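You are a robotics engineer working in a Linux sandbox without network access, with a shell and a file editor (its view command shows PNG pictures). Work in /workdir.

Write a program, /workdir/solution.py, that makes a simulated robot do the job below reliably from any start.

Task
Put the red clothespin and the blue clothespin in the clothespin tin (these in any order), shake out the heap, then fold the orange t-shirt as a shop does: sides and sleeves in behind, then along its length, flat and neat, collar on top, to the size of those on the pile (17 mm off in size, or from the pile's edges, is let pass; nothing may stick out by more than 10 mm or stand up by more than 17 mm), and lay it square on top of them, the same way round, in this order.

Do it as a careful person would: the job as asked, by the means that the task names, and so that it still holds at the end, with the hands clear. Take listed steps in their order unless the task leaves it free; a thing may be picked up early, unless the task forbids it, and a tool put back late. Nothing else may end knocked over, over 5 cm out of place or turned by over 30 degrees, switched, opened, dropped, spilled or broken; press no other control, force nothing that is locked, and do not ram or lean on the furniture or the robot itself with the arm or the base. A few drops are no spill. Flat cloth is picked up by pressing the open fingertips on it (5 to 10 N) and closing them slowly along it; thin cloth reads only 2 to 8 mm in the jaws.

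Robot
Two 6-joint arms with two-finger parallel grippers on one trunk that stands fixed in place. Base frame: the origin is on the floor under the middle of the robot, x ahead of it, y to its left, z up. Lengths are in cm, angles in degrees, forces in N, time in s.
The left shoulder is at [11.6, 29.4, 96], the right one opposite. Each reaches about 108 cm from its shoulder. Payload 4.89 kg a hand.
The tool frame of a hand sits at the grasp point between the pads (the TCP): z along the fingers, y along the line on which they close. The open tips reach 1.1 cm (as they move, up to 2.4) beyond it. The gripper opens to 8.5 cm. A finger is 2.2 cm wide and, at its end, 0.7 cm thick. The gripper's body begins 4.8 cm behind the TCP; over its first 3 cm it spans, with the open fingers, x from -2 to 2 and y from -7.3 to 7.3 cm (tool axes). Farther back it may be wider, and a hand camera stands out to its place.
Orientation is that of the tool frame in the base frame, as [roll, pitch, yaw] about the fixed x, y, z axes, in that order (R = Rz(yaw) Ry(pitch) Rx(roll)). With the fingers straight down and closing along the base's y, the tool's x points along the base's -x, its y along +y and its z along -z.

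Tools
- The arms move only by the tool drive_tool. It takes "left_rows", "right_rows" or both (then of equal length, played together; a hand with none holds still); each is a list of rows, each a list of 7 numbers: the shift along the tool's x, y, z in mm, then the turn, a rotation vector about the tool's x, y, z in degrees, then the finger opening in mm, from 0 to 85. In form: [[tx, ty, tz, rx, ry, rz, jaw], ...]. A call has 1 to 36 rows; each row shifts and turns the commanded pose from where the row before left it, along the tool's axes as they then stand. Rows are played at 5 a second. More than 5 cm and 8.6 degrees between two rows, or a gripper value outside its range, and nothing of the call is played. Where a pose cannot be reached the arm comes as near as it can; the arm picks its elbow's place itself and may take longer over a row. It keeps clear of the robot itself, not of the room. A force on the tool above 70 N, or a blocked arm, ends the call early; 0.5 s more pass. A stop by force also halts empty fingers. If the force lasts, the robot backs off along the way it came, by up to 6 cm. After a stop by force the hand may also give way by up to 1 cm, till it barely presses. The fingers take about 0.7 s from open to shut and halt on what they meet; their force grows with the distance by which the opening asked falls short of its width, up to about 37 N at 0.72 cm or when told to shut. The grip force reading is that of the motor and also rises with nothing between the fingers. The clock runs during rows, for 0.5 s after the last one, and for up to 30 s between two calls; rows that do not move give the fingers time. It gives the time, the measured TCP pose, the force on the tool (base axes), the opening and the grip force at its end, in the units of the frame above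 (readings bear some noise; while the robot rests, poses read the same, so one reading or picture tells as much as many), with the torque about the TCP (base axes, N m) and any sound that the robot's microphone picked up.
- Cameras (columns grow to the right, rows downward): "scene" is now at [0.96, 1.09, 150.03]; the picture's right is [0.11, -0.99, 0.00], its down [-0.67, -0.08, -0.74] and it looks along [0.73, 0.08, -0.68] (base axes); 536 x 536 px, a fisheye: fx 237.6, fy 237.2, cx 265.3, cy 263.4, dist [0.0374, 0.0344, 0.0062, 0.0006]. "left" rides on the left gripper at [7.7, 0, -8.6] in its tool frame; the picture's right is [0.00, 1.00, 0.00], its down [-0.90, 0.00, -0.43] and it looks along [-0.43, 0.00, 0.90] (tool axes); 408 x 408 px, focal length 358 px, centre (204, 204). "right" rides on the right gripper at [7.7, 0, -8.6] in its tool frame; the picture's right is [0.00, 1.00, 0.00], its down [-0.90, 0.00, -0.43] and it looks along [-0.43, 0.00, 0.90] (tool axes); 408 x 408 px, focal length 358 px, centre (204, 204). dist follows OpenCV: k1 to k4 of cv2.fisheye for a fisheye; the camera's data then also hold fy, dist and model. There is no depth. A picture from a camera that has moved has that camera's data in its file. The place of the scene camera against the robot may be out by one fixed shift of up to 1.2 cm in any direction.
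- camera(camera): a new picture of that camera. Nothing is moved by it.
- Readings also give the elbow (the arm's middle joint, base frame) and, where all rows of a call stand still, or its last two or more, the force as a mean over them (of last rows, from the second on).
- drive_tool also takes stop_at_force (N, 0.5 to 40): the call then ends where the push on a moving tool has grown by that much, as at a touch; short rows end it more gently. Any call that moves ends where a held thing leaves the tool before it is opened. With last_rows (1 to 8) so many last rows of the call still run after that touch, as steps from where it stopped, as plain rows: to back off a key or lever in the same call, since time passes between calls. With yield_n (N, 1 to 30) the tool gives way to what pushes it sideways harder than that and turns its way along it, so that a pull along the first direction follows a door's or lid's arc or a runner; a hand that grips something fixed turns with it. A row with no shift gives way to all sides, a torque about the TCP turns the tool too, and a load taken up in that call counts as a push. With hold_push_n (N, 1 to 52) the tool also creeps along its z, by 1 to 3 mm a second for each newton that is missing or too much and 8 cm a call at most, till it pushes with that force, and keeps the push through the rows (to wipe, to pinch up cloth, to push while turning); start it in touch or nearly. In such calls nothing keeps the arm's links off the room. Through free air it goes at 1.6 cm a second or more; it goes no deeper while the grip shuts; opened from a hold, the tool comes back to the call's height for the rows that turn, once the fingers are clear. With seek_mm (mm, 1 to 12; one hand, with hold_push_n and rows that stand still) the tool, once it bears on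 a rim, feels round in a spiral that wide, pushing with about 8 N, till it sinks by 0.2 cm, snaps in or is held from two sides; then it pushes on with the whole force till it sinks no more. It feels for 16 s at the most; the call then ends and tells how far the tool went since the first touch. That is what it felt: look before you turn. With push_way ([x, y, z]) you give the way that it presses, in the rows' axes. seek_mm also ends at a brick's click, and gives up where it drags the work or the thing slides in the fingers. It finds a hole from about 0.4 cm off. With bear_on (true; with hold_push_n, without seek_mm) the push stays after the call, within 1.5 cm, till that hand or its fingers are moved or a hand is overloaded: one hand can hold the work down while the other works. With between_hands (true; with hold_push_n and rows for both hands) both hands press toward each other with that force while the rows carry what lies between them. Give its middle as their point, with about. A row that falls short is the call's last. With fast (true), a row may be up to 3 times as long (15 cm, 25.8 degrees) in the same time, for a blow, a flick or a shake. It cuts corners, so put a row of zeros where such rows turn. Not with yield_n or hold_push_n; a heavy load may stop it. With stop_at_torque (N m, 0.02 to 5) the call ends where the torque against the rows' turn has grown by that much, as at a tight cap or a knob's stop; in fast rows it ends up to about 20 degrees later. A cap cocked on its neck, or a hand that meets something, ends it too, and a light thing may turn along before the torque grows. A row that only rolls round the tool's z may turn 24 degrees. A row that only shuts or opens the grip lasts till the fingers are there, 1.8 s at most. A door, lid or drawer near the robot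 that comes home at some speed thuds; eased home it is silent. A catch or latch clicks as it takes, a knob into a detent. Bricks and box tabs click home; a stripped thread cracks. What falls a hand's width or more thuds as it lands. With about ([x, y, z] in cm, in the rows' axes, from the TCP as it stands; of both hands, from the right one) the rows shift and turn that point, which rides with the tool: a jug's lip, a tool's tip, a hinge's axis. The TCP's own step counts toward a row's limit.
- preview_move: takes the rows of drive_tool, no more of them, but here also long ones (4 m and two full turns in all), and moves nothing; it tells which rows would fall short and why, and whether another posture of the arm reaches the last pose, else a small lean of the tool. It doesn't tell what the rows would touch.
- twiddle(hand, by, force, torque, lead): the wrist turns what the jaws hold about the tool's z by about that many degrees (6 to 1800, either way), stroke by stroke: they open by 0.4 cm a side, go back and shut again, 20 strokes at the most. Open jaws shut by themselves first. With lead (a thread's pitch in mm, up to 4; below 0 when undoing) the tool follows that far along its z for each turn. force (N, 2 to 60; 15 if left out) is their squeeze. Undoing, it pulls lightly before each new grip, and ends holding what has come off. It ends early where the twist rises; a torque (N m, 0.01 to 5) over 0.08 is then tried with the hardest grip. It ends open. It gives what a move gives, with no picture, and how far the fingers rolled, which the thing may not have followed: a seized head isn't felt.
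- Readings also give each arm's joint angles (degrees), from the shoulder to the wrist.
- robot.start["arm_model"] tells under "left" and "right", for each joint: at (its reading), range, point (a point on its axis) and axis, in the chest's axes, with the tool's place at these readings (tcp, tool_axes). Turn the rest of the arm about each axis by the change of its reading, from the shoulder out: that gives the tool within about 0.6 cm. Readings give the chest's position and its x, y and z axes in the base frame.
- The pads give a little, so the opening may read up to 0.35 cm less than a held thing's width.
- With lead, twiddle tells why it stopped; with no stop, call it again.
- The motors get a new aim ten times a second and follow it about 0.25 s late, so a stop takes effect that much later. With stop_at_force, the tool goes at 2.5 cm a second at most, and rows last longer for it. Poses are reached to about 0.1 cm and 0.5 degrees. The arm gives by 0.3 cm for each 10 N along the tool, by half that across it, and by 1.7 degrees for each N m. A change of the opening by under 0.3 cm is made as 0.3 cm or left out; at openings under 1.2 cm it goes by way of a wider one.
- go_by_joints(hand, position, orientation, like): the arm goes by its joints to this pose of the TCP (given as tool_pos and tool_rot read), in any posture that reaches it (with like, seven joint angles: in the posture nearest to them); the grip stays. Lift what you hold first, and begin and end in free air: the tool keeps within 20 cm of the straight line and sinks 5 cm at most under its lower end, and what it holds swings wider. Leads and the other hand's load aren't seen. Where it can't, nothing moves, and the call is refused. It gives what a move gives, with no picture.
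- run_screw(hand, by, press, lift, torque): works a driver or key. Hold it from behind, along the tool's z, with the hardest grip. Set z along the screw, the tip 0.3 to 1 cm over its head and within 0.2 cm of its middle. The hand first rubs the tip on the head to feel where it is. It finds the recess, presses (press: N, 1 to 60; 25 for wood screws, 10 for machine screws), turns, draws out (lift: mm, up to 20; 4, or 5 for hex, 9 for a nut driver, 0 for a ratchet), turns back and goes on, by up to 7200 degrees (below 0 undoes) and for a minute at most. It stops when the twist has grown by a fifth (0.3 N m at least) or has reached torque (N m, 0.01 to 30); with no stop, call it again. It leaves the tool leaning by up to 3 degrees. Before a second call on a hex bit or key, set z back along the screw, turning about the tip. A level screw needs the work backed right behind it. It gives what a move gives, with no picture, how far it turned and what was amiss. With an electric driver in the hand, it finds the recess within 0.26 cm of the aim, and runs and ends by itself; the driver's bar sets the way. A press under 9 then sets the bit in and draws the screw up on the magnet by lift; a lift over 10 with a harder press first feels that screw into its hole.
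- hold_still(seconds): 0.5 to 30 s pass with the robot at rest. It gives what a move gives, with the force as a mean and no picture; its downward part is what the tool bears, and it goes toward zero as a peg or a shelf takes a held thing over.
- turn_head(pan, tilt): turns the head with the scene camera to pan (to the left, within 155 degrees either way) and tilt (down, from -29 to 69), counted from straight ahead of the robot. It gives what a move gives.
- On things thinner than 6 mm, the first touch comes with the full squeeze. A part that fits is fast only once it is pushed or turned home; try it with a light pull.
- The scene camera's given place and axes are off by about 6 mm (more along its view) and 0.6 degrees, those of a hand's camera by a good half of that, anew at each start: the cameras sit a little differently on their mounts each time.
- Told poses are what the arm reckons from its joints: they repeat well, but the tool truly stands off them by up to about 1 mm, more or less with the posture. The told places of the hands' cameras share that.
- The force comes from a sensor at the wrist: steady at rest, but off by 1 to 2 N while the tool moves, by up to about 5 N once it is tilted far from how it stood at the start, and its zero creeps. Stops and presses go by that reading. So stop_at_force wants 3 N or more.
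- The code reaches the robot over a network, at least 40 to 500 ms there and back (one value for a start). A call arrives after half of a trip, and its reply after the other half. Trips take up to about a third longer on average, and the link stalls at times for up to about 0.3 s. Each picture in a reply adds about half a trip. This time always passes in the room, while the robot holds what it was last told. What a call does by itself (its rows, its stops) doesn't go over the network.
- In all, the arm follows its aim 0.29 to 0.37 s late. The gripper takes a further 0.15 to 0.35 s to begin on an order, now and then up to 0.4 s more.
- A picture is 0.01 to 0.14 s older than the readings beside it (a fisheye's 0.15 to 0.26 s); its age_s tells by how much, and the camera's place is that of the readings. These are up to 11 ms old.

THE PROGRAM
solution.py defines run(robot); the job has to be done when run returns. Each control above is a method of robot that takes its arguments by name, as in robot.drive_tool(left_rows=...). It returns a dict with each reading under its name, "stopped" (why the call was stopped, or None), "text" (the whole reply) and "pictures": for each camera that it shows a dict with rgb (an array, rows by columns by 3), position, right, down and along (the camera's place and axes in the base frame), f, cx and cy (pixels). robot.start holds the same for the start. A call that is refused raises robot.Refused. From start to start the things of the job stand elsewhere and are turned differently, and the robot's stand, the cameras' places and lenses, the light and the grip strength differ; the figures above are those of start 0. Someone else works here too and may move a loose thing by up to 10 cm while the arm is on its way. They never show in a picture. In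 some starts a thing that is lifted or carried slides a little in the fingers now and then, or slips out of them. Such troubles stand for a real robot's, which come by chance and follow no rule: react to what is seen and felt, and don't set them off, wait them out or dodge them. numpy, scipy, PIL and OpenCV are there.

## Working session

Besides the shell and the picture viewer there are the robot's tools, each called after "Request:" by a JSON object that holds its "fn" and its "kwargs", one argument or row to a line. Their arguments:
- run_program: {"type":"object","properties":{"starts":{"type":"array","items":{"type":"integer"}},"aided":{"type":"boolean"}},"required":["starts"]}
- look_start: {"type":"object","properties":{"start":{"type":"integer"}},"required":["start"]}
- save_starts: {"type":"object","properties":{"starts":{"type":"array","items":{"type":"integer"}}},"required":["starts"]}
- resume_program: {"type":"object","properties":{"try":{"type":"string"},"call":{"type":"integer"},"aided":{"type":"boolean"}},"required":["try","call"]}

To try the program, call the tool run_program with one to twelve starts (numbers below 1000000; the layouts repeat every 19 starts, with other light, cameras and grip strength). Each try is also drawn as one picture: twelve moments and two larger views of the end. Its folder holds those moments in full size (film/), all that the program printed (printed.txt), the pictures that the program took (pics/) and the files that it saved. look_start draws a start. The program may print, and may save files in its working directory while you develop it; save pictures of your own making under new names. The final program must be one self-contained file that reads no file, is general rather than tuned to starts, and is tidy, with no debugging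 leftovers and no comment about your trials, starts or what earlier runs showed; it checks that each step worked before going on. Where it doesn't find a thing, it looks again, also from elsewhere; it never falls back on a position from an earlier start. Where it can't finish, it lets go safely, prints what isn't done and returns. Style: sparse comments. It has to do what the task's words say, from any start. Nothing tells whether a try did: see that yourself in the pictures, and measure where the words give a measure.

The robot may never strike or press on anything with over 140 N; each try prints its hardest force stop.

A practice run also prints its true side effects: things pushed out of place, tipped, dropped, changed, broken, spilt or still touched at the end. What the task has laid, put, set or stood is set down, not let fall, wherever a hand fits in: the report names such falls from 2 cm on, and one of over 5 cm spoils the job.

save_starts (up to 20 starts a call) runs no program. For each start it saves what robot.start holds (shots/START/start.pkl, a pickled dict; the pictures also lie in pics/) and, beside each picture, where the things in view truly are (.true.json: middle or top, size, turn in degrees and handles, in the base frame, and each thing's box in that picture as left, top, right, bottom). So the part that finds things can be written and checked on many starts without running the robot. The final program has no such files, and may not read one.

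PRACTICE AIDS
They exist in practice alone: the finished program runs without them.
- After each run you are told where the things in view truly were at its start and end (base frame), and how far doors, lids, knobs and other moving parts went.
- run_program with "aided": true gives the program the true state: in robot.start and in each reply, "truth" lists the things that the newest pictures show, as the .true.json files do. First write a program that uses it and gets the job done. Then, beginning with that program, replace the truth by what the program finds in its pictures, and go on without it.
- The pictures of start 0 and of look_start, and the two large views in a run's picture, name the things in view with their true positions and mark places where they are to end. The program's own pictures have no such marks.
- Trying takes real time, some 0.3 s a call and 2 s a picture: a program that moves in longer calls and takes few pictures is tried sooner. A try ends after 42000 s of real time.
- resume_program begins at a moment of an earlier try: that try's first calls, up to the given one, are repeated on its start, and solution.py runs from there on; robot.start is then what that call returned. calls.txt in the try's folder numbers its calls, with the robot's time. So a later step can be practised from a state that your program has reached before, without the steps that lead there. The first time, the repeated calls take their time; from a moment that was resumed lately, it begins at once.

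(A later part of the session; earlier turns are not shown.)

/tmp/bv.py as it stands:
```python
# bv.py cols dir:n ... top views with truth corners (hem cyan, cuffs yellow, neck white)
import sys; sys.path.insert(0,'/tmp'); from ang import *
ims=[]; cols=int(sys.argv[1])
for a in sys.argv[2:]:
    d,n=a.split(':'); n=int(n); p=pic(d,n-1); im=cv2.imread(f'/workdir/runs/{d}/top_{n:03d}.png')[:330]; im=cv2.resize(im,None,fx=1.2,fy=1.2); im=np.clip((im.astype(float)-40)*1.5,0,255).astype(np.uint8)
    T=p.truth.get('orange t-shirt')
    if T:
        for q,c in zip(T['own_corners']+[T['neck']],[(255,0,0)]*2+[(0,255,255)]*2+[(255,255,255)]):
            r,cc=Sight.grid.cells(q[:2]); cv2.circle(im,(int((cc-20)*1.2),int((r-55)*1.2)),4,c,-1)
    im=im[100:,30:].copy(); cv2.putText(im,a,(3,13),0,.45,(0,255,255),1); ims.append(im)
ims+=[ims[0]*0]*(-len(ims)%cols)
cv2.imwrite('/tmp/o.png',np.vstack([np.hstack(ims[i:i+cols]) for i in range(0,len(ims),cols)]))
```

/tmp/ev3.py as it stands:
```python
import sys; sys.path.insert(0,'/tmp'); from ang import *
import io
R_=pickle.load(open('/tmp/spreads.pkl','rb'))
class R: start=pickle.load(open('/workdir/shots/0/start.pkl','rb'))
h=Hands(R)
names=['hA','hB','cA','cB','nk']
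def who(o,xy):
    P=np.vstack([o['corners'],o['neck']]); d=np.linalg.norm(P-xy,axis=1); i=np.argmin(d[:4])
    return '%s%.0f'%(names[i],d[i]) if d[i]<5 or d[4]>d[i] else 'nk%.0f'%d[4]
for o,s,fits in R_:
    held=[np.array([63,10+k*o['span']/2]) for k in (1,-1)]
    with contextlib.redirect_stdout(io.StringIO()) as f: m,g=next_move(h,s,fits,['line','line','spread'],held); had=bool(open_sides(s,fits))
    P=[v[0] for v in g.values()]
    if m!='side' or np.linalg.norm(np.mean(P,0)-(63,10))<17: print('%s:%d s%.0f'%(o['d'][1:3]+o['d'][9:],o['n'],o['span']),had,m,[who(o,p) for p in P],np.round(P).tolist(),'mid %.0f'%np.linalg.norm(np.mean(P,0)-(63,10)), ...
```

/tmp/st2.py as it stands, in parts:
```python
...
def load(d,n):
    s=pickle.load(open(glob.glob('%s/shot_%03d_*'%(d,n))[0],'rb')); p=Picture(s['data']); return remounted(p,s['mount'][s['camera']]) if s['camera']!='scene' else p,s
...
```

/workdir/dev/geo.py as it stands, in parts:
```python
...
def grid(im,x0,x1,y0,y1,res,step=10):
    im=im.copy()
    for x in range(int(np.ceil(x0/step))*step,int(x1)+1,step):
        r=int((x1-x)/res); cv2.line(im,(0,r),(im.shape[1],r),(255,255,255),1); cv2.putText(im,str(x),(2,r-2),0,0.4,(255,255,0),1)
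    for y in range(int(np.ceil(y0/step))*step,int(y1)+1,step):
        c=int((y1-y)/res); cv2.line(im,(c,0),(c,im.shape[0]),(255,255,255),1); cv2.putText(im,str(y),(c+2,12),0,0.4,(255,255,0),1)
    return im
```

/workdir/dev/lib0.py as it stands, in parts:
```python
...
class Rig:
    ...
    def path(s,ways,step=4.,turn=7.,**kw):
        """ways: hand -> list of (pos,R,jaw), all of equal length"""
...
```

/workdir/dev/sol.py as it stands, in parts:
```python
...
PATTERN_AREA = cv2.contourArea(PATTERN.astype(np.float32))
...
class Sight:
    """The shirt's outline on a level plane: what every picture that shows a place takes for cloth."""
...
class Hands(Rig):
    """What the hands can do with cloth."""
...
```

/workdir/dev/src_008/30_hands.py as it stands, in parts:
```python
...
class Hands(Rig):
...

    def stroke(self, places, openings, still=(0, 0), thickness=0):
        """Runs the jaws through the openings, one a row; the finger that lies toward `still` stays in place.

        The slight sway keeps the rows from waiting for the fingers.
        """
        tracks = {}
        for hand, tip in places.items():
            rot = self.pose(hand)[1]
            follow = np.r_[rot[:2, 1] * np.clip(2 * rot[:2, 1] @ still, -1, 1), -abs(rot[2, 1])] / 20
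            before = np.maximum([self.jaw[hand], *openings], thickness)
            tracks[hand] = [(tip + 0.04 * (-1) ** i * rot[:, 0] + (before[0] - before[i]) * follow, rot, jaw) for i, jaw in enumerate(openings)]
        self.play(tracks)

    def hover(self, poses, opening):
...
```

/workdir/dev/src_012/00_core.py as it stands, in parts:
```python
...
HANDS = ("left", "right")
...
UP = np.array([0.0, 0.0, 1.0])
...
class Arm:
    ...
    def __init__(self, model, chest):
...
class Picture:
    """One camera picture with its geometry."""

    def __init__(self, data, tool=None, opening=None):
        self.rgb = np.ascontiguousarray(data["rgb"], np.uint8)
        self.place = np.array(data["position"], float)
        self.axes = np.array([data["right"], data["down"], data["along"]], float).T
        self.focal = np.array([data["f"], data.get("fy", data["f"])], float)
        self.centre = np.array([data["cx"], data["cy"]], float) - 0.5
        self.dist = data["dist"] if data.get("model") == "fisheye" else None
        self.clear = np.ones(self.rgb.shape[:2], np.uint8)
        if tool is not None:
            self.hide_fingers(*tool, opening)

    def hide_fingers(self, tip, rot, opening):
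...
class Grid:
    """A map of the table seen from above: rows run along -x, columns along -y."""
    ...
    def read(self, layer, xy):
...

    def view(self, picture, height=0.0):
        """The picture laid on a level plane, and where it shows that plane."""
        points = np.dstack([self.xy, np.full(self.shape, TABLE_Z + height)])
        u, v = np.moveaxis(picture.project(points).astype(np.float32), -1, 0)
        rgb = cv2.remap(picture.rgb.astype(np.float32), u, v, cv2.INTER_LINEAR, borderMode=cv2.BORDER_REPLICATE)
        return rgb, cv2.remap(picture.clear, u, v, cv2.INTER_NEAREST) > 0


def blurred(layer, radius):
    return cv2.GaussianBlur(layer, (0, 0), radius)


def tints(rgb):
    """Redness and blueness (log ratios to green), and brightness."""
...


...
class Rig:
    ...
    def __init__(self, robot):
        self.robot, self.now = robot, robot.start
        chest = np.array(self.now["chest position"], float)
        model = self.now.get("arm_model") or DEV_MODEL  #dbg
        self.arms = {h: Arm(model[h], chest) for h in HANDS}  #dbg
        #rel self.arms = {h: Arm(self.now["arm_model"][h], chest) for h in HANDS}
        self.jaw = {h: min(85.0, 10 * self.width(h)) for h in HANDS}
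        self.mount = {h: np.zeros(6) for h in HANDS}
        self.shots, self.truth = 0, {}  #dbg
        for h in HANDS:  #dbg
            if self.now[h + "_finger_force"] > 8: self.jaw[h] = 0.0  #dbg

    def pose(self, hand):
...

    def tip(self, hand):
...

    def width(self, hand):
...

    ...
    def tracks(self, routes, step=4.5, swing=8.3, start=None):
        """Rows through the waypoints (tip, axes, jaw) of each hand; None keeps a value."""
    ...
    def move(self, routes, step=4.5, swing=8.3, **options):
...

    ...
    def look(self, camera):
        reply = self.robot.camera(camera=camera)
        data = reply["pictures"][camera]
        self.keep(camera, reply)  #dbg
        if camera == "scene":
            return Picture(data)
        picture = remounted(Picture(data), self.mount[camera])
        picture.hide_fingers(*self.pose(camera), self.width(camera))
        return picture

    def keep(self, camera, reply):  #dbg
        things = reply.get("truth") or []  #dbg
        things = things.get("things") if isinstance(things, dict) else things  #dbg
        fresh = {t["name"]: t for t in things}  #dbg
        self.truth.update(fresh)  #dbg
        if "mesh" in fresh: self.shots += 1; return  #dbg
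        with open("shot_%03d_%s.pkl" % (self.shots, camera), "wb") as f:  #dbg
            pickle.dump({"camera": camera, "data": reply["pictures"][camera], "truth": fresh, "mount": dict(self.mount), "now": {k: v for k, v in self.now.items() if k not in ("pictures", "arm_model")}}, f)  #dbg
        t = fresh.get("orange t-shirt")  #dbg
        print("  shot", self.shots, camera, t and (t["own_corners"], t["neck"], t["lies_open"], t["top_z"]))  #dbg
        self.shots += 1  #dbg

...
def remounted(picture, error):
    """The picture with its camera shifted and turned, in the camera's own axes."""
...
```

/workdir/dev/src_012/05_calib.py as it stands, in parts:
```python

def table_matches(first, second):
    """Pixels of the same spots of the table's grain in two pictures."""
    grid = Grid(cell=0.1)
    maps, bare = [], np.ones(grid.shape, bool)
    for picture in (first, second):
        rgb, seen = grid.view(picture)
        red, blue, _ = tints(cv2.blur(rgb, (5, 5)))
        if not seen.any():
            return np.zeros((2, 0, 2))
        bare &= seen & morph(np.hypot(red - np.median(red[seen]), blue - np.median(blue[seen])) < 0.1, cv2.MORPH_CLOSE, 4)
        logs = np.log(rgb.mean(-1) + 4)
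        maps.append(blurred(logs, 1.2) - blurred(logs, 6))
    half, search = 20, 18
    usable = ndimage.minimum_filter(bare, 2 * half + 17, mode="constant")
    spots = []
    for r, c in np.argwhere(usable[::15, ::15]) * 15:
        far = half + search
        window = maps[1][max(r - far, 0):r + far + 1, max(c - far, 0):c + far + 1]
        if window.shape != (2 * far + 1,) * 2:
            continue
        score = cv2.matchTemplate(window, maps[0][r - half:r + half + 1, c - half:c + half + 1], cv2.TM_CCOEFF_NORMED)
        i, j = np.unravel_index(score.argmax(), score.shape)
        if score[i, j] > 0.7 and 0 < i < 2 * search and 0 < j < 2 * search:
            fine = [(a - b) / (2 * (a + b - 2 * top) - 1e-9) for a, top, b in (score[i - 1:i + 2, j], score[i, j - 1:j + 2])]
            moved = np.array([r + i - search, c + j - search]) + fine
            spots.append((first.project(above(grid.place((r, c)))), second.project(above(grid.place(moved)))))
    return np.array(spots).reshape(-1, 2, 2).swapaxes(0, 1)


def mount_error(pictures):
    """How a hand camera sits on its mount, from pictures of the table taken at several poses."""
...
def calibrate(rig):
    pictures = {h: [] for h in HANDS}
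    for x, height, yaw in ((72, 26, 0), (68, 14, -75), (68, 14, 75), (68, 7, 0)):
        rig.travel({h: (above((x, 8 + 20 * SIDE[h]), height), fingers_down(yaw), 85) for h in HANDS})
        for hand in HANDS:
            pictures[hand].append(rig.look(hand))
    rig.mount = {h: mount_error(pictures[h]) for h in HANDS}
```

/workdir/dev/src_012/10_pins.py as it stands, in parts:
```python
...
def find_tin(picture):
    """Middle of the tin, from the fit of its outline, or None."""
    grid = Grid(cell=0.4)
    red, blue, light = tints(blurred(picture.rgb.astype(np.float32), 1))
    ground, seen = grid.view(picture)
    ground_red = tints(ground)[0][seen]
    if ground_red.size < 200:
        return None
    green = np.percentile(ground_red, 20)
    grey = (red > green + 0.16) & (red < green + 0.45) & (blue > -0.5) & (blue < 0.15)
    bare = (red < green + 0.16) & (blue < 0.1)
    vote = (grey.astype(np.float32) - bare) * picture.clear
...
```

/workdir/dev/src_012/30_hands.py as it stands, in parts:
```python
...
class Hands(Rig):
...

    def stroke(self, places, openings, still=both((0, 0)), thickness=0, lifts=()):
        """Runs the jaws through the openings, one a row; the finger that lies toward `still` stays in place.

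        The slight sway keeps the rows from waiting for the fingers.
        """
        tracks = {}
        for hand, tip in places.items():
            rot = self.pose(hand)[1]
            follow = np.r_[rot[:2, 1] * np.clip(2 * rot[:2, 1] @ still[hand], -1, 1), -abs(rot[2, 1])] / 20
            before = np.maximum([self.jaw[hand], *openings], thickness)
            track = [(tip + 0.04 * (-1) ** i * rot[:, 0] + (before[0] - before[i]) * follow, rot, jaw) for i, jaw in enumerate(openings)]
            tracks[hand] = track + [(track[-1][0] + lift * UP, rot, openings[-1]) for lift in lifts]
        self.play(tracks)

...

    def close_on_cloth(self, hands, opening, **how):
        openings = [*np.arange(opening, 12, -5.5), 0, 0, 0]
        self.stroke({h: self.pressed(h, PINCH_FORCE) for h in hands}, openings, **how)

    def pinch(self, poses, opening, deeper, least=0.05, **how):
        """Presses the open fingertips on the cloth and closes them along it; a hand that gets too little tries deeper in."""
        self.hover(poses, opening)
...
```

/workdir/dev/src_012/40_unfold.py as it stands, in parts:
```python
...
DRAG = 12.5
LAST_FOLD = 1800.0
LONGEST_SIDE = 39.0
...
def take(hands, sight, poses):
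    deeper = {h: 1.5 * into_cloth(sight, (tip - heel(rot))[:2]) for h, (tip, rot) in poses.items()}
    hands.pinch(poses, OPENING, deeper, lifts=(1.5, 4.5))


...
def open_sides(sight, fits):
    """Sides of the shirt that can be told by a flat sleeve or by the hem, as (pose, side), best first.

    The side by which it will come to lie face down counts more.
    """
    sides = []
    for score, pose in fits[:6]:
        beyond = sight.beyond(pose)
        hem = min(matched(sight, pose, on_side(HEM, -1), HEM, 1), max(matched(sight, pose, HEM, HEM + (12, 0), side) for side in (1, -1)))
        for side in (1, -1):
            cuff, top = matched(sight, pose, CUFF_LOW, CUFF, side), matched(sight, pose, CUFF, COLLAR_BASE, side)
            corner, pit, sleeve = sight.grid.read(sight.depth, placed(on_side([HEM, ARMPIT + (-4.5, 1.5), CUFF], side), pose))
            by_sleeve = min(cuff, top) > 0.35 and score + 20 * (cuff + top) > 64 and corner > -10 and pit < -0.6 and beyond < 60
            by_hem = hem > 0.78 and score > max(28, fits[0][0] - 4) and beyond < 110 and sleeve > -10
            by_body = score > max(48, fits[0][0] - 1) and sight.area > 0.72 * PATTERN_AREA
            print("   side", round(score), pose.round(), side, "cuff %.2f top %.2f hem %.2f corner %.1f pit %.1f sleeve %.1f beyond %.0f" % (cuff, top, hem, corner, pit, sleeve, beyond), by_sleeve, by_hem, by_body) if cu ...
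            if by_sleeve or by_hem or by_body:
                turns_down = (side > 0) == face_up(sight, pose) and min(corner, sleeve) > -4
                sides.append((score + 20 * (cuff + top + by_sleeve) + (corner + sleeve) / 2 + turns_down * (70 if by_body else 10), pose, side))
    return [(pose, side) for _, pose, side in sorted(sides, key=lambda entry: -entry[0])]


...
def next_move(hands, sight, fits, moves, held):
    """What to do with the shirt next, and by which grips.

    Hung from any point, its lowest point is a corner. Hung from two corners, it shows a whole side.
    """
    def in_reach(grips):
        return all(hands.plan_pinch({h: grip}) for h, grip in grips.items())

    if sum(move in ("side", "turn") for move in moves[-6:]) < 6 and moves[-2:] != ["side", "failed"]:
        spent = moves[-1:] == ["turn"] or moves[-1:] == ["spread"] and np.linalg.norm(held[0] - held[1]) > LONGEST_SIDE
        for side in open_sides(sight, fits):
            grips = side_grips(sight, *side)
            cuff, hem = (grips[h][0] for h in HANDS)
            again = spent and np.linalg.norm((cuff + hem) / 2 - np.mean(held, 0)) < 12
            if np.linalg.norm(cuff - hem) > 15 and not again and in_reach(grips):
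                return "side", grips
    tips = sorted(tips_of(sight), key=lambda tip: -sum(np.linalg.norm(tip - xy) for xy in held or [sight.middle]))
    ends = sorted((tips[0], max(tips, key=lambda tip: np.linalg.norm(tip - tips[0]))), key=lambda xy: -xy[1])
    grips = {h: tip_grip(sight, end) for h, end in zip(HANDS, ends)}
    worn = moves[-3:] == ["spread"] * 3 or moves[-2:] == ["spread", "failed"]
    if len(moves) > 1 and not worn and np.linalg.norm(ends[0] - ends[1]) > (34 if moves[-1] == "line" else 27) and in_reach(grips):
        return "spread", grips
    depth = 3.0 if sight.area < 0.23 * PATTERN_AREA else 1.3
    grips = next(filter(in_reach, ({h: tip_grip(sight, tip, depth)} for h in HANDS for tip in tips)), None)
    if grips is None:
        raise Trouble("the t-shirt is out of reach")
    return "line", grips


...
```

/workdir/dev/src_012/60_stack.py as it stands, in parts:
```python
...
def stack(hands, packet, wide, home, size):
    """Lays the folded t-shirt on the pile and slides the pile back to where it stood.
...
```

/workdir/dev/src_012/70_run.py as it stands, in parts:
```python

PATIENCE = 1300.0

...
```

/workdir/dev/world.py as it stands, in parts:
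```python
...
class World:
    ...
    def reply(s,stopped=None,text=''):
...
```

```bash
cd /workdir/runs; python3 - <<'EOF'
import re,glob
for d in sorted(glob.glob('012_start5[014]')):
    last=None; prev=None; out=[]
    L=[re.match(r'\[([\d.]+)\|(\d+)\] +drive(\d+) (.*?) ?(left|right) \[(.*?)\] \[(.*?)\] F \[(.*?)\] w (\S+) (\S+)',l) for l in open(d+'/log.txt')]; L=[m for m in L if m]
    calls=[]
    for m in L:
        if calls and calls[-1][0][1]==m[1]: calls[-1].append(m)
        else: calls.append([m])
    for a,b in zip(calls,calls[1:]):
        if a[0][3] in('4','6') and float(a[0][6].split(',')[2])<76.5 and float(b[0][9])<1.5:
            print(d[-2:],'t%s dt%.1f real%d rows%s'%(b[0][1],float(b[0][1])-float(a[0][1]),int(b[0][2])-int(a[0][2]),b[0][3]),'Fz before',[x[8].split(',')[2] for x in a],'w',[x[9] for x in b])
EOF
```

```text
50 t105.2 dt9.0 real1023 rows8 Fz before [' 16.7'] w ['0.24']
50 t136.1 dt8.0 real244 rows8 Fz before [' 9.4'] w ['0.57']
50 t167.3 dt7.9 real301 rows8 Fz before [' 13.1', ' 5.2'] w ['0.6', '0.24']
50 t201.3 dt8.6 real468 rows8 Fz before [' 8.2'] w ['0.27']
50 t217.3 dt8.5 real379 rows8 Fz before [' 5.4'] w ['0.27']
50 t264.8 dt7.9 real464 rows8 Fz before [' 5.3', ' 6.5'] w ['0.39', '0.45']
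50 t302.7 dt8.8 real396 rows8 Fz before [' 5.9', ' 2.8'] w ['0.33', '0.36']
50 t333.2 dt8.3 real182 rows8 Fz before [' 6.0', ' 6.3'] w ['0.21', '0.24']
51 t112.0 dt8.4 real874 rows8 Fz before [' 13.6'] w ['0.35']
51 t144.0 dt8.1 real164 rows8 Fz before [' 5.6'] w ['0.41']
51 t175.9 dt8.2 real282 rows8 Fz before [' 8.8', ' 5.2'] w ['0.75', '0.29']
51 t203.9 dt3.9 real215 rows8 Fz before [' 12.3'] w ['0.32']
51 t215.5 dt3.9 real269 rows8 Fz before [' 3.7'] w ['0.2']
51 t253.4 dt9.1 real506 rows8 Fz before [' 5.4', ' 9.2'] w ['0.41', '0.41']
51 t292.8 dt12.6 real498 rows8 Fz before [' 3.5', ' 8.7'] w ['0.41', '0.32']
51 t329.9 dt8.2 real218 rows8 Fz before [' 3.3', ' 5.4'] w ['0.41', '0.2']
54 t118.1 dt8.3 real762 rows8 Fz before [' 12.9'] w ['0.17']
54 t151.4 dt8.4 real322 rows8 Fz before [' 7.9'] w ['0.29']
54 t183.9 dt8.3 real368 rows8 Fz before [' 8.9', ' 7.9'] w ['0.64', '0.23']
54 t225.2 dt8.6 real534 rows8 Fz before [' 5.9', ' 4.4'] w ['0.43', '0.23']
54 t259.9 dt9.6 real545 rows8 Fz before [' 3.2', ' 5.2'] w ['0.41', '0.32']
54 t299.5 dt8.0 real363 rows8 Fz before [' 4.6', ' 4.3'] w ['0.41', '0.35']
54 t330.4 dt2.9 real74 rows5 Fz before [' 1.5', ' 4.5'] w ['0.29', '0.2']
54 t351.4 dt2.9 real79 rows5 Fz before [' 6.0', ' 5.5'] w ['0.2', '0.29']
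54 t376.2 dt4.2 real92 rows7 Fz before [' 7.9', ' 0.4'] w ['0.23', '0.35']
54 t433.2 dt3.8 real129 rows8 Fz before [' 0.8', ' -0.1'] w ['0.72', '0.75']
```

```bash
cd /workdir/runs; python3 /tmp/bv.py 3 012_start44:{28,30,32,34,36} 012_start49:{28,30,32,34} 012_start43:{30,32} 012_start46:30; grep -B5 "SIGHT 28 683 True side\|SIGHT 36 605 True side" 012_start44/log.txt | grep "side" | cut -c1-150;  grep -B6 "SIGHT 32 903 True side" 012_start43/log.txt | grep "side" | cut -c1-150
```

```text
   side 35 [ 54.  38. 321.] 1 cuff 0.00 top 0.00 hem 0.00 corner -4.3 pit -7.7 sleeve -20.3 beyond 0 False False False
   side 35 [ 54.  38. 321.] -1 cuff 1.00 top 0.96 hem 0.00 corner -9.6 pit -2.8 sleeve -0.4 beyond 0 True False False
   side 27 [ 59.  39. 314.] -1 cuff 1.00 top 0.93 hem 0.00 corner -9.8 pit -3.4 sleeve -0.4 beyond 0 True False False
SIGHT 28 683 True side
   side 35 [ 73.  -5. 130.] 1 cuff 0.00 top 0.00 hem 0.90 corner -3.2 pit -10.0 sleeve -10.0 beyond 12 False True False
   side 35 [ 73.  -5. 130.] -1 cuff 0.08 top 0.11 hem 0.90 corner -1.4 pit 2.2 sleeve -7.6 beyond 12 False True False
   side 25 [ 45.  22. 343.] -1 cuff 0.38 top 0.96 hem 0.00 corner -10.0 pit -3.2 sleeve -0.3 beyond 10 False False False
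   side 24 [ 56.  32. 279.] 1 cuff 0.50 top 0.93 hem 0.03 corner -6.4 pit 0.6 sleeve -2.4 beyond 17 False False False
SIGHT 36 605 True side
   side 42 [77. -8. 91.] 1 cuff 0.00 top 0.00 hem 0.55 corner -0.7 pit -1.0 sleeve -8.2 beyond 0 False False False
   side 42 [77. -8. 91.] -1 cuff 0.00 top 0.00 hem 0.55 corner -7.8 pit -1.0 sleeve -11.6 beyond 0 False False False
   side 40 [61.  8.  2.] 1 cuff 0.00 top 0.00 hem 0.97 corner -0.4 pit -2.7 sleeve -15.5 beyond 31 False False False
   side 40 [61.  8.  2.] -1 cuff 0.00 top 0.00 hem 0.97 corner -0.7 pit -4.1 sleeve -14.8 beyond 31 False False False
   side 31 [ 56.  26. 305.] 1 cuff 0.79 top 0.86 hem 0.06 corner -7.6 pit -1.3 sleeve -2.0 beyond 0 True False False
SIGHT 32 903 True side
```

View /tmp/o.png

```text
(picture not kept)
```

```bash
cd /workdir/dev; python3 - <<'EOF'
def sub(f,a,b):
    s=open(f).read(); assert s.count(a)==1,(f,a,s.count(a)); open(f,'w').write(s.replace(a,b))
f='src/00_core.py'
sub(f,'''    def __init__(self, data, tool=None, opening=None):
        self.rgb = np.ascontiguousarray(data["rgb"], np.uint8)
''','''    def __init__(self, data, gains=1.0):
        self.rgb = np.ascontiguousarray(np.multiply(data["rgb"], gains), np.float32)
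''')
sub(f,'''        if tool is not None:
            self.hide_fingers(*tool, opening)
''','')
sub(f,'cv2.remap(picture.rgb.astype(np.float32), u','cv2.remap(picture.rgb, u')
sub(f,'''        self.mount = {h: np.zeros(6) for h in HANDS}
''','''        self.mount = {h: np.zeros(6) for h in HANDS}
        self.gains = dict.fromkeys((*HANDS, "scene"), 1.0)
''')
sub(f,'''        data = reply["pictures"][camera]
        self.keep(camera, reply)  #dbg
        if camera == "scene":
            return Picture(data)
        picture = remounted(Picture(data), self.mount[camera])
        picture.hide_fingers(*self.pose(camera), self.width(camera))
        return picture
''','''        picture = Picture(reply["pictures"][camera], self.gains[camera])
        self.keep(camera, reply)  #dbg
        if camera in HANDS:
            picture = remounted(picture, self.mount[camera])
            picture.hide_fingers(*self.pose(camera), self.width(camera))
        return picture
''')
sub(f,'"mount": dict(self.mount),','"mount": dict(self.mount), "gains": dict(self.gains),')
sub('src/10_pins.py','blurred(picture.rgb.astype(np.float32), 1)','blurred(picture.rgb, 1)')
f='src/05_calib.py'
sub(f,'''

def table_matches(''','''

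TABLE_TINT = np.array([-0.2, -0.18])


def colour_gains(pictures):
    """Gains for red, green and blue that take out a camera's colour cast, going by the table."""
    views = [Grid(cell=0.4).view(picture) for picture in pictures]
    shades = np.stack(tints(np.vstack([blurred(rgb, 1)[seen] for rgb, seen in views]))[:2], -1)
    table = shades[np.linalg.norm(shades - np.median(shades, 0), axis=1) < 0.15]
    red, blue = TABLE_TINT - np.median(table, 0)
    return np.exp([red, 0, blue])


def table_matches(''')
sub(f,'''    pictures = {h: [] for h in HANDS}
''','''    pictures = {"left": [], "right": [], "scene": [rig.look("scene")]}
''')
sub(f,'''    rig.mount = {h: mount_error(pictures[h]) for h in HANDS}
''','''    rig.mount = {h: mount_error(pictures[h]) for h in HANDS}
    rig.gains = {camera: colour_gains(taken) for camera, taken in pictures.items()}
    print("gains", rig.gains)  #dbg
''')
f='src/30_hands.py'
sub(f,'thickness=0, lifts=()):','thickness=0):')
sub(f,'''            track = [(tip + 0.04 * (-1) ** i * rot[:, 0] + (before[0] - before[i]) * follow, rot, jaw) for i, jaw in enumerate(openings)]
            tracks[hand] = track + [(track[-1][0] + lift * UP, rot, openings[-1]) for lift in lifts]
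''','''            tracks[hand] = [(tip + 0.04 * (-1) ** i * rot[:, 0] + (before[0] - before[i]) * follow, rot, jaw)
                            for i, jaw in enumerate(openings)]
''')
sub(f,'def close_on_cloth(self, hands, opening, **how):','def close_on_cloth(self, hands, opening, lift=False, **how):')
sub(f,'''for h in hands}, openings, **how)
''','''for h in hands}, openings, **how)
        if lift:
            self.move({h: [(self.tip(h) + z * UP,) for z in (0.5, 1.8, 4.5)] for h in hands})
''')
sub('src/60_stack.py','lifts=(1.5, 4.5)','lift=True')
f='src/40_unfold.py'
sub(f,'lifts=(1.5, 4.5)','lift=True')
sub(f,'LAST_FOLD = 1800.0','LAST_FOLD = 1550.0')
sub(f,'and beyond < 110 and sleeve > -10\n','and beyond < 110 and sleeve > -10 and share > 0.48\n')
sub(f,'fits[0][0] - 1) and sight.area > 0.72 * PATTERN_AREA','fits[0][0] - 1) and share > 0.72')
sub(f,'    sides = []\n','    sides, share = [], sight.area / PATTERN_AREA\n')
sub(f,'''    if sum(move in ("side", "turn") for move in moves[-6:]) < 6 and moves[-2:] != ["side", "failed"]:
''','''    def prominence(tip, others):
        bluntness = np.sum(np.linalg.norm(sight.points - tip, axis=1) < 7) * sight.grid.cell ** 2
        return np.linalg.norm(tip - others, axis=-1).mean() - 0.25 * max(bluntness, 48)

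    stuck = sum(move in ("side", "turn") for move in moves[-6:]) == 6 or moves[-2:] == ["side", "failed"]
    if not stuck and moves[-1:] != ["line"]:
''')
sub(f,'''key=lambda tip: -sum(np.linalg.norm(tip - xy) for xy in held or [sight.middle]))''','''key=lambda tip: -prominence(tip, held or sight.middle))''')
sub(f,'key=lambda tip: np.linalg.norm(tip - tips[0])))','key=lambda tip: prominence(tip, tips[0])))')
sub('src/70_run.py','PATIENCE = 1300.0','PATIENCE = 1200.0')
s=open('/tmp/ang.py').read().replace("Picture(s['data'])","Picture(s['data'],s.get('gains',{}).get(c,1.0))"); open('/tmp/ang.py','w').write(s)
EOF
cd ..; python3 dev/build.py dev/sol.py; python3 /tmp/ds.py; python3 /tmp/ev.py; python3 /tmp/ev3.py
```

```text
465 93
0810:9 s44 False spread ['hA2', 'cA2'] [[61.0, 29.0], [80.0, -5.0]] mid 8 twist -29
0810:14 s46 False spread ['cB2', 'cA4'] [[83.0, 21.0], [61.0, -13.0]] mid 11 twist 32
0811:13 s48 False spread ['hA8', 'cB2'] [[62.0, 31.0], [78.0, 6.0]] mid 11 twist -32
086:11 s45 False spread ['cA2', 'hA0'] [[75.0, 21.0], [62.0, -10.0]] mid 7 twist 22
086:14 s40 False spread ['nk2', 'hA2'] [[62.0, 29.0], [71.0, -10.0]] mid 4 twist -12
087:9 s47 False spread ['nk8', 'hA9'] [[61.0, 34.0], [61.0, -8.0]] mid 4 twist -1
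088:16 s36 False spread ['cB1', 'hA4'] [[63.0, 27.0], [85.0, 9.0]] mid 14 twist -50
089:9 s45 False spread ['cB1', 'cA4'] [[81.0, 23.0], [60.0, -6.0]] mid 7 twist 36
0914:68 s45 False spread ['cB3', 'cA2'] [[60.0, 30.0], [84.0, 6.0]] mid 12 twist -46
0915:41 s44 False spread ['nk3', 'cA0'] [[64.0, 31.0], [80.0, 9.0]] mid 14 twist -37
0915:43 s35 False spread ['cB2', 'cA0'] [[63.0, 26.0], [97.0, 3.0]] mid 18 twist -56
0916:30 s49 False spread ['cB2', 'cA5'] [[86.0, 12.0], [63.0, -13.0]] mid 16 twist 42
0916:32 s39 False spread ['hA3', 'cA2'] [[63.0, 28.0], [87.0, -3.0]] mid 12 twist -38
0916:36 s46 False spread ['cA1', 'cB1'] [[64.0, 32.0], [64.0, -13.0]] mid 1 twist 1
0916:38 s36 True side ['cA1', 'hB3'] [[63.0, 27.0], [61.0, -3.0]] mid 2 twist 3
1021:30 s38 False spread ['hA5', 'cA3'] [[65.0, 30.0], [81.0, -2.0]] mid 11 twist -27
1021:32 s43 False spread ['hA11', 'cB2'] [[63.0, 29.0], [86.0, 5.0]] mid 14 twist -44
1021:34 s39 False spread ['hA1', 'cA1'] [[63.0, 29.0], [83.0, -7.0]] mid 10 twist -28
1022:30 s49 False spread ['cB2', 'cA2'] [[88.0, 21.0], [61.0, -11.0]] mid 12 twist 40
1025:30 s43 False spread ['hA1', 'cB1'] [[63.0, 30.0], [79.0, 7.0]] mid 12 twist -36
1026:30 s46 True side ['cB2', 'hA2'] [[84.0, 10.0], [63.0, 32.0]] mid 15 twist 136
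1131:34 s41 False spread ['hA5', 'cB2'] [[62.0, 30.0], [80.0, 8.0]] mid 12 twist -39
1131:36 s40 True spread ['hA3', 'cA1'] [[63.0, 29.0], [89.0, 7.0]] mid 15 twist -50
1131:40 s43 False spread ['cA2', 'cB2'] [[66.0, 32.0], [81.0, -5.0]] mid 11 twist -23
1131:42 s50 False spread ['cA2', 'hB2'] [[65.0, 35.0], [78.0, 5.0]] mid 13 twist -24
1135:30 s45 True spread ['hA3', 'cA2'] [[66.0, 33.0], [79.0, -9.0]] mid 10 twist -17
1135:36 s50 False spread ['cA6', 'cB2'] [[63.0, 33.0], [85.0, 2.0]] mid 13 twist -35
1135:38 s42 False spread ['cA5', 'hA2'] [[80.0, 30.0], [63.0, -12.0]] mid 9 twist 22
1139:34 s43 False spread ['hB8', 'nk9'] [[79.0, 14.0], [64.0, -11.0]] mid 12 twist 32
1141:30 s43 False spread ['cB2', 'cA2'] [[84.0, 23.0], [62.0, -10.0]] mid 11 twist 33
1142:30 s42 True side ['cA1', 'hB2'] [[84.0, 4.0], [62.0, -10.0]] mid 17 twist 57
1243:30 s42 False spread ['hA7', 'cB2'] [[63.0, 30.0], [80.0, 8.0]] mid 12 twist -39
1244:32 s41 True spread ['nk1', 'hA8'] [[64.0, 30.0], [87.0, 3.0]] mid 14 twist -41
1244:34 s37 False spread ['nk1', 'hB10'] [[61.0, 29.0], [86.0, -4.0]] mid 10 twist -37
1244:36 s46 False spread ['nk1', 'hA12'] [[63.0, 33.0], [82.0, 5.0]] mid 13 twist -35
1246:30 s44 True spread ['cB2', 'cA8'] [[89.0, 13.0], [63.0, -10.0]] mid 16 twist 49
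1246:32 s39 True side ['cB7', 'cA1'] [[63.0, 22.0], [63.0, -8.0]] mid 3 twist 0
1249:30 s44 False spread ['cB2', 'nk9'] [[81.0, 11.0], [64.0, -12.0]] mid 14 twist 36
1249:32 s31 False spread ['hA2', 'nk10'] [[91.0, 21.0], [63.0, -7.0]] mid 15 twist 45
1249:34 s42 False spread ['cB3', 'cA2'] [[61.0, 26.0], [86.0, -1.0]] mid 11 twist -43
1253:30 s45 False spread ['cB6', 'cA1'] [[64.0, 32.0], [86.0, 11.0]] mid 17 twist -47
```

```bash
cd /workdir; sed -i 's/np.linalg.norm(tip - others, axis=-1).mean() - 0.25/np.linalg.norm(tip - others, axis=-1).min() - 0.25/' dev/src/40_unfold.py; python3 dev/build.py dev/sol.py; python3 /tmp/ev3.py | cut -c1-80; cat > /tmp/ev4.py <<'EOF'
# choices after a 'line' (second line, first spread)
import sys; sys.path.insert(0,'/tmp'); from ang import *
import io
D=pickle.load(open('/tmp/ds.pkl','rb'))
class R: start=pickle.load(open('/workdir/shots/0/start.pkl','rb'))
h=Hands(R)
names=['hA','hB','cA','cB','nk']
def who(o,xy):
    P=np.vstack([o['corners'],o['neck']]); d=np.linalg.norm(P-xy,axis=1); i=np.argmin(d[:4])
    return '%s%.0f'%(names[i],d[i]) if d[i]<5 or d[4]>d[i] else 'nk%.0f'%d[4]
t={}
for o in D:
    if o['d'][:3] not in('011','012') or o['prev'] not in (None,'line'): continue
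    s=Sight([pic(o['d'],o['n']-2),pic(o['d'],o['n']-1)]); k=len(t.setdefault(o['d'],[]))
    with contextlib.redirect_stdout(io.StringIO()): m,g=next_move(h,s,[],['line']*min(k,2),[np.array([68,47.])] if k else [])
    t[o['d']].append(m+str([who(o,v[0])+str(v[0].round().astype(int)) for v in g.values()]).replace("'",""))
for d in t: print(d[-2:],*t[d][:3])
EOF
python3 /tmp/ev4.py
```

```text
0810:9 s44 False spread ['hB4', 'nk2'] [[81.0, 17.0], [63.0, -13.0]] mid 12 twis
0810:14 s46 False spread ['cB2', 'cA4'] [[83.0, 21.0], [61.0, -13.0]] mid 11 twi
0811:13 s48 False spread ['hA8', 'cB2'] [[62.0, 31.0], [78.0, 6.0]] mid 11 twist
086:11 s45 False spread ['nk2', 'cB1'] [[61.0, 32.0], [74.0, 12.0]] mid 13 twist
086:14 s40 False spread ['nk2', 'cB2'] [[62.0, 29.0], [76.0, 8.0]] mid 10 twist 
087:9 s47 False spread ['nk8', 'cB8'] [[61.0, 34.0], [74.0, 9.0]] mid 12 twist -
088:16 s36 False spread ['cB1', 'hA4'] [[63.0, 27.0], [85.0, 9.0]] mid 14 twist 
089:9 s45 False spread ['hB4', 'cA4'] [[81.0, 10.0], [60.0, -6.0]] mid 11 twist 
0914:68 s45 False spread ['cB3', 'cA2'] [[60.0, 30.0], [84.0, 6.0]] mid 12 twist
0915:41 s44 False spread ['nk3', 'cA0'] [[64.0, 31.0], [80.0, 9.0]] mid 14 twist
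0915:43 s35 False spread ['cB2', 'cA0'] [[63.0, 26.0], [97.0, 3.0]] mid 18 twist
0916:30 s49 False spread ['cB2', 'cA5'] [[86.0, 12.0], [63.0, -13.0]] mid 16 twi
0916:32 s39 False spread ['hA3', 'cA2'] [[63.0, 28.0], [87.0, -3.0]] mid 12 twis
0916:36 s46 False spread ['nk9', 'cB1'] [[67.0, 17.0], [64.0, -13.0]] mid 9 twis
0916:38 s36 True side ['cA1', 'hB3'] [[63.0, 27.0], [61.0, -3.0]] mid 2 twist 3
1021:30 s38 False spread ['hB8', 'nk8'] [[78.0, 16.0], [65.0, -9.0]] mid 11 twis
1021:32 s43 False spread ['hA11', 'cB2'] [[63.0, 29.0], [86.0, 5.0]] mid 14 twis
1021:34 s39 False spread ['hB2', 'nk7'] [[84.0, 21.0], [63.0, -9.0]] mid 11 twis
1022:30 s49 False spread ['cB2', 'cA2'] [[88.0, 21.0], [61.0, -11.0]] mid 12 twi
1025:30 s43 False spread ['hA1', 'cB1'] [[63.0, 30.0], [79.0, 7.0]] mid 12 twist
1026:30 s46 True side ['cB2', 'hA2'] [[84.0, 10.0], [63.0, 32.0]] mid 15 twist 1
1131:34 s41 False spread ['hA5', 'cB2'] [[62.0, 30.0], [80.0, 8.0]] mid 12 twist
1131:36 s40 True spread ['hA3', 'cA1'] [[63.0, 29.0], [89.0, 7.0]] mid 15 twist 
1131:40 s43 False spread ['cA2', 'hB3'] [[66.0, 32.0], [82.0, 6.0]] mid 14 twist
1131:42 s50 False spread ['cA2', 'hB2'] [[65.0, 35.0], [78.0, 5.0]] mid 13 twist
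1135:30 s45 True spread ['hA3', 'cB2'] [[66.0, 33.0], [83.0, 7.0]] mid 15 twist 
1135:36 s50 False spread ['cA6', 'cB2'] [[63.0, 33.0], [85.0, 2.0]] mid 13 twist
1135:38 s42 False spread ['cA5', 'hA2'] [[80.0, 30.0], [63.0, -12.0]] mid 9 twis
1139:34 s43 False spread ['hB8', 'nk9'] [[79.0, 14.0], [64.0, -11.0]] mid 12 twi
1141:30 s43 False spread ['cB2', 'cA2'] [[84.0, 23.0], [62.0, -10.0]] mid 11 twi
1142:30 s42 True side ['cA1', 'hB2'] [[84.0, 4.0], [62.0, -10.0]] mid 17 twist 5
1243:30 s42 False spread ['hA7', 'cB2'] [[63.0, 30.0], [80.0, 8.0]] mid 12 twist
1244:32 s41 True spread ['nk1', 'hA8'] [[64.0, 30.0], [87.0, 3.0]] mid 14 twist 
1244:34 s37 False spread ['nk1', 'hB10'] [[61.0, 29.0], [86.0, -4.0]] mid 10 twi
1244:36 s46 False spread ['nk1', 'hA12'] [[63.0, 33.0], [82.0, 5.0]] mid 13 twis
1246:30 s44 True spread ['cB2', 'cA8'] [[89.0, 13.0], [63.0, -10.0]] mid 16 twis
1246:32 s39 True side ['cB7', 'cA1'] [[63.0, 22.0], [63.0, -8.0]] mid 3 twist 0
1249:30 s44 False spread ['cB2', 'nk9'] [[81.0, 11.0], [64.0, -12.0]] mid 14 twi
1249:32 s31 False spread ['hA2', 'nk10'] [[91.0, 21.0], [63.0, -7.0]] mid 15 twi
1249:34 s42 False spread ['cB3', 'cA2'] [[61.0, 26.0], [86.0, -1.0]] mid 11 twis
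1253:30 s45 False spread ['cB6', 'cA1'] [[64.0, 32.0], [86.0, 11.0]] mid 17 twis
31 line[nk5[89  0]] line[hA4[68  9]] spread[hA5[69 46], cA4[74  8]]
32 line[nk6[90  0]] line[cB1[65 11]] spread[cB3[70 48], hB2[66  7]]
33 line[nk5[90  1]] line[hA2[64 15]] spread[hA2[69 47], nk9[75  6]]
34 line[nk4[80 -1]] line[hA4[78 21]] spread[hA8[68 46], cA2[72  9]]
35 line[nk5[90  4]] line[hA2[65 13]] spread[hA3[67 48], nk5[68  7]]
36 line[cB2[89  9]] line[cA1[77 20]] spread[cA1[67 48], cB1[73  6]]
37 line[nk4[90 -1]] line[hB4[69 18]] spread[hA2[69 47], cA2[73  6]]
38 line[nk5[86  7]] line[hA2[70 12]] spread[hA7[62 47], cA2[81 16]]
39 line[nk4[84  7]] line[hA2[68 10]] spread[hA6[68 47], nk4[73 10]]
40 line[nk5[81  4]] line[hB1[74 15]] spread[hB4[66 49], cA2[78 15]]
41 line[nk4[84 -4]] line[hA4[75 11]] spread[hA3[67 49], cA1[64 13]]
42 line[nk4[84 -3]] line[cB3[70 14]] spread[cB3[68 48], hB4[81 15]]
43 line[nk3[87 -5]] line[hA4[70  8]] spread[hA8[68 46], cA6[72  8]]
44 line[nk4[86  7]] line[hA2[68  9]] spread[hA0[68 45], cA1[63  1]]
45 line[nk4[86  7]] line[hA2[73 12]] spread[hA2[69 48], cA1[63  6]]
46 line[nk3[85 -5]] line[hA1[70 16]] spread[hB4[72 49], cA2[76 15]]
48 line[cB3[81 -6]] line[cB3[62 20]] spread[cB3[69 48], cA2[69  8]]
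49 line[nk4[82  5]] line[hA3[66  8]] spread[hA3[68 46], nk6[69  6]]
50 line[nk5[90 -1]] line[hA4[68 15]] spread[hA3[68 48], cA1[65  8]]
51 line[nk4[91  1]] line[hB2[66 15]] spread[hA3[69 47], cA2[66  3]]
52 line[nk5[90  1]] line[hA2[64 15]] spread[hA3[69 48], cA1[66  3]]
53 line[nk5[82  0]] line[cB7[77 11]] spread[cB5[69 48], hB2[77 16]]
54 line[cB2[77 -2]] line[cA3[63 21]] spread[nk3[70 49], hB2[74 14]]
```

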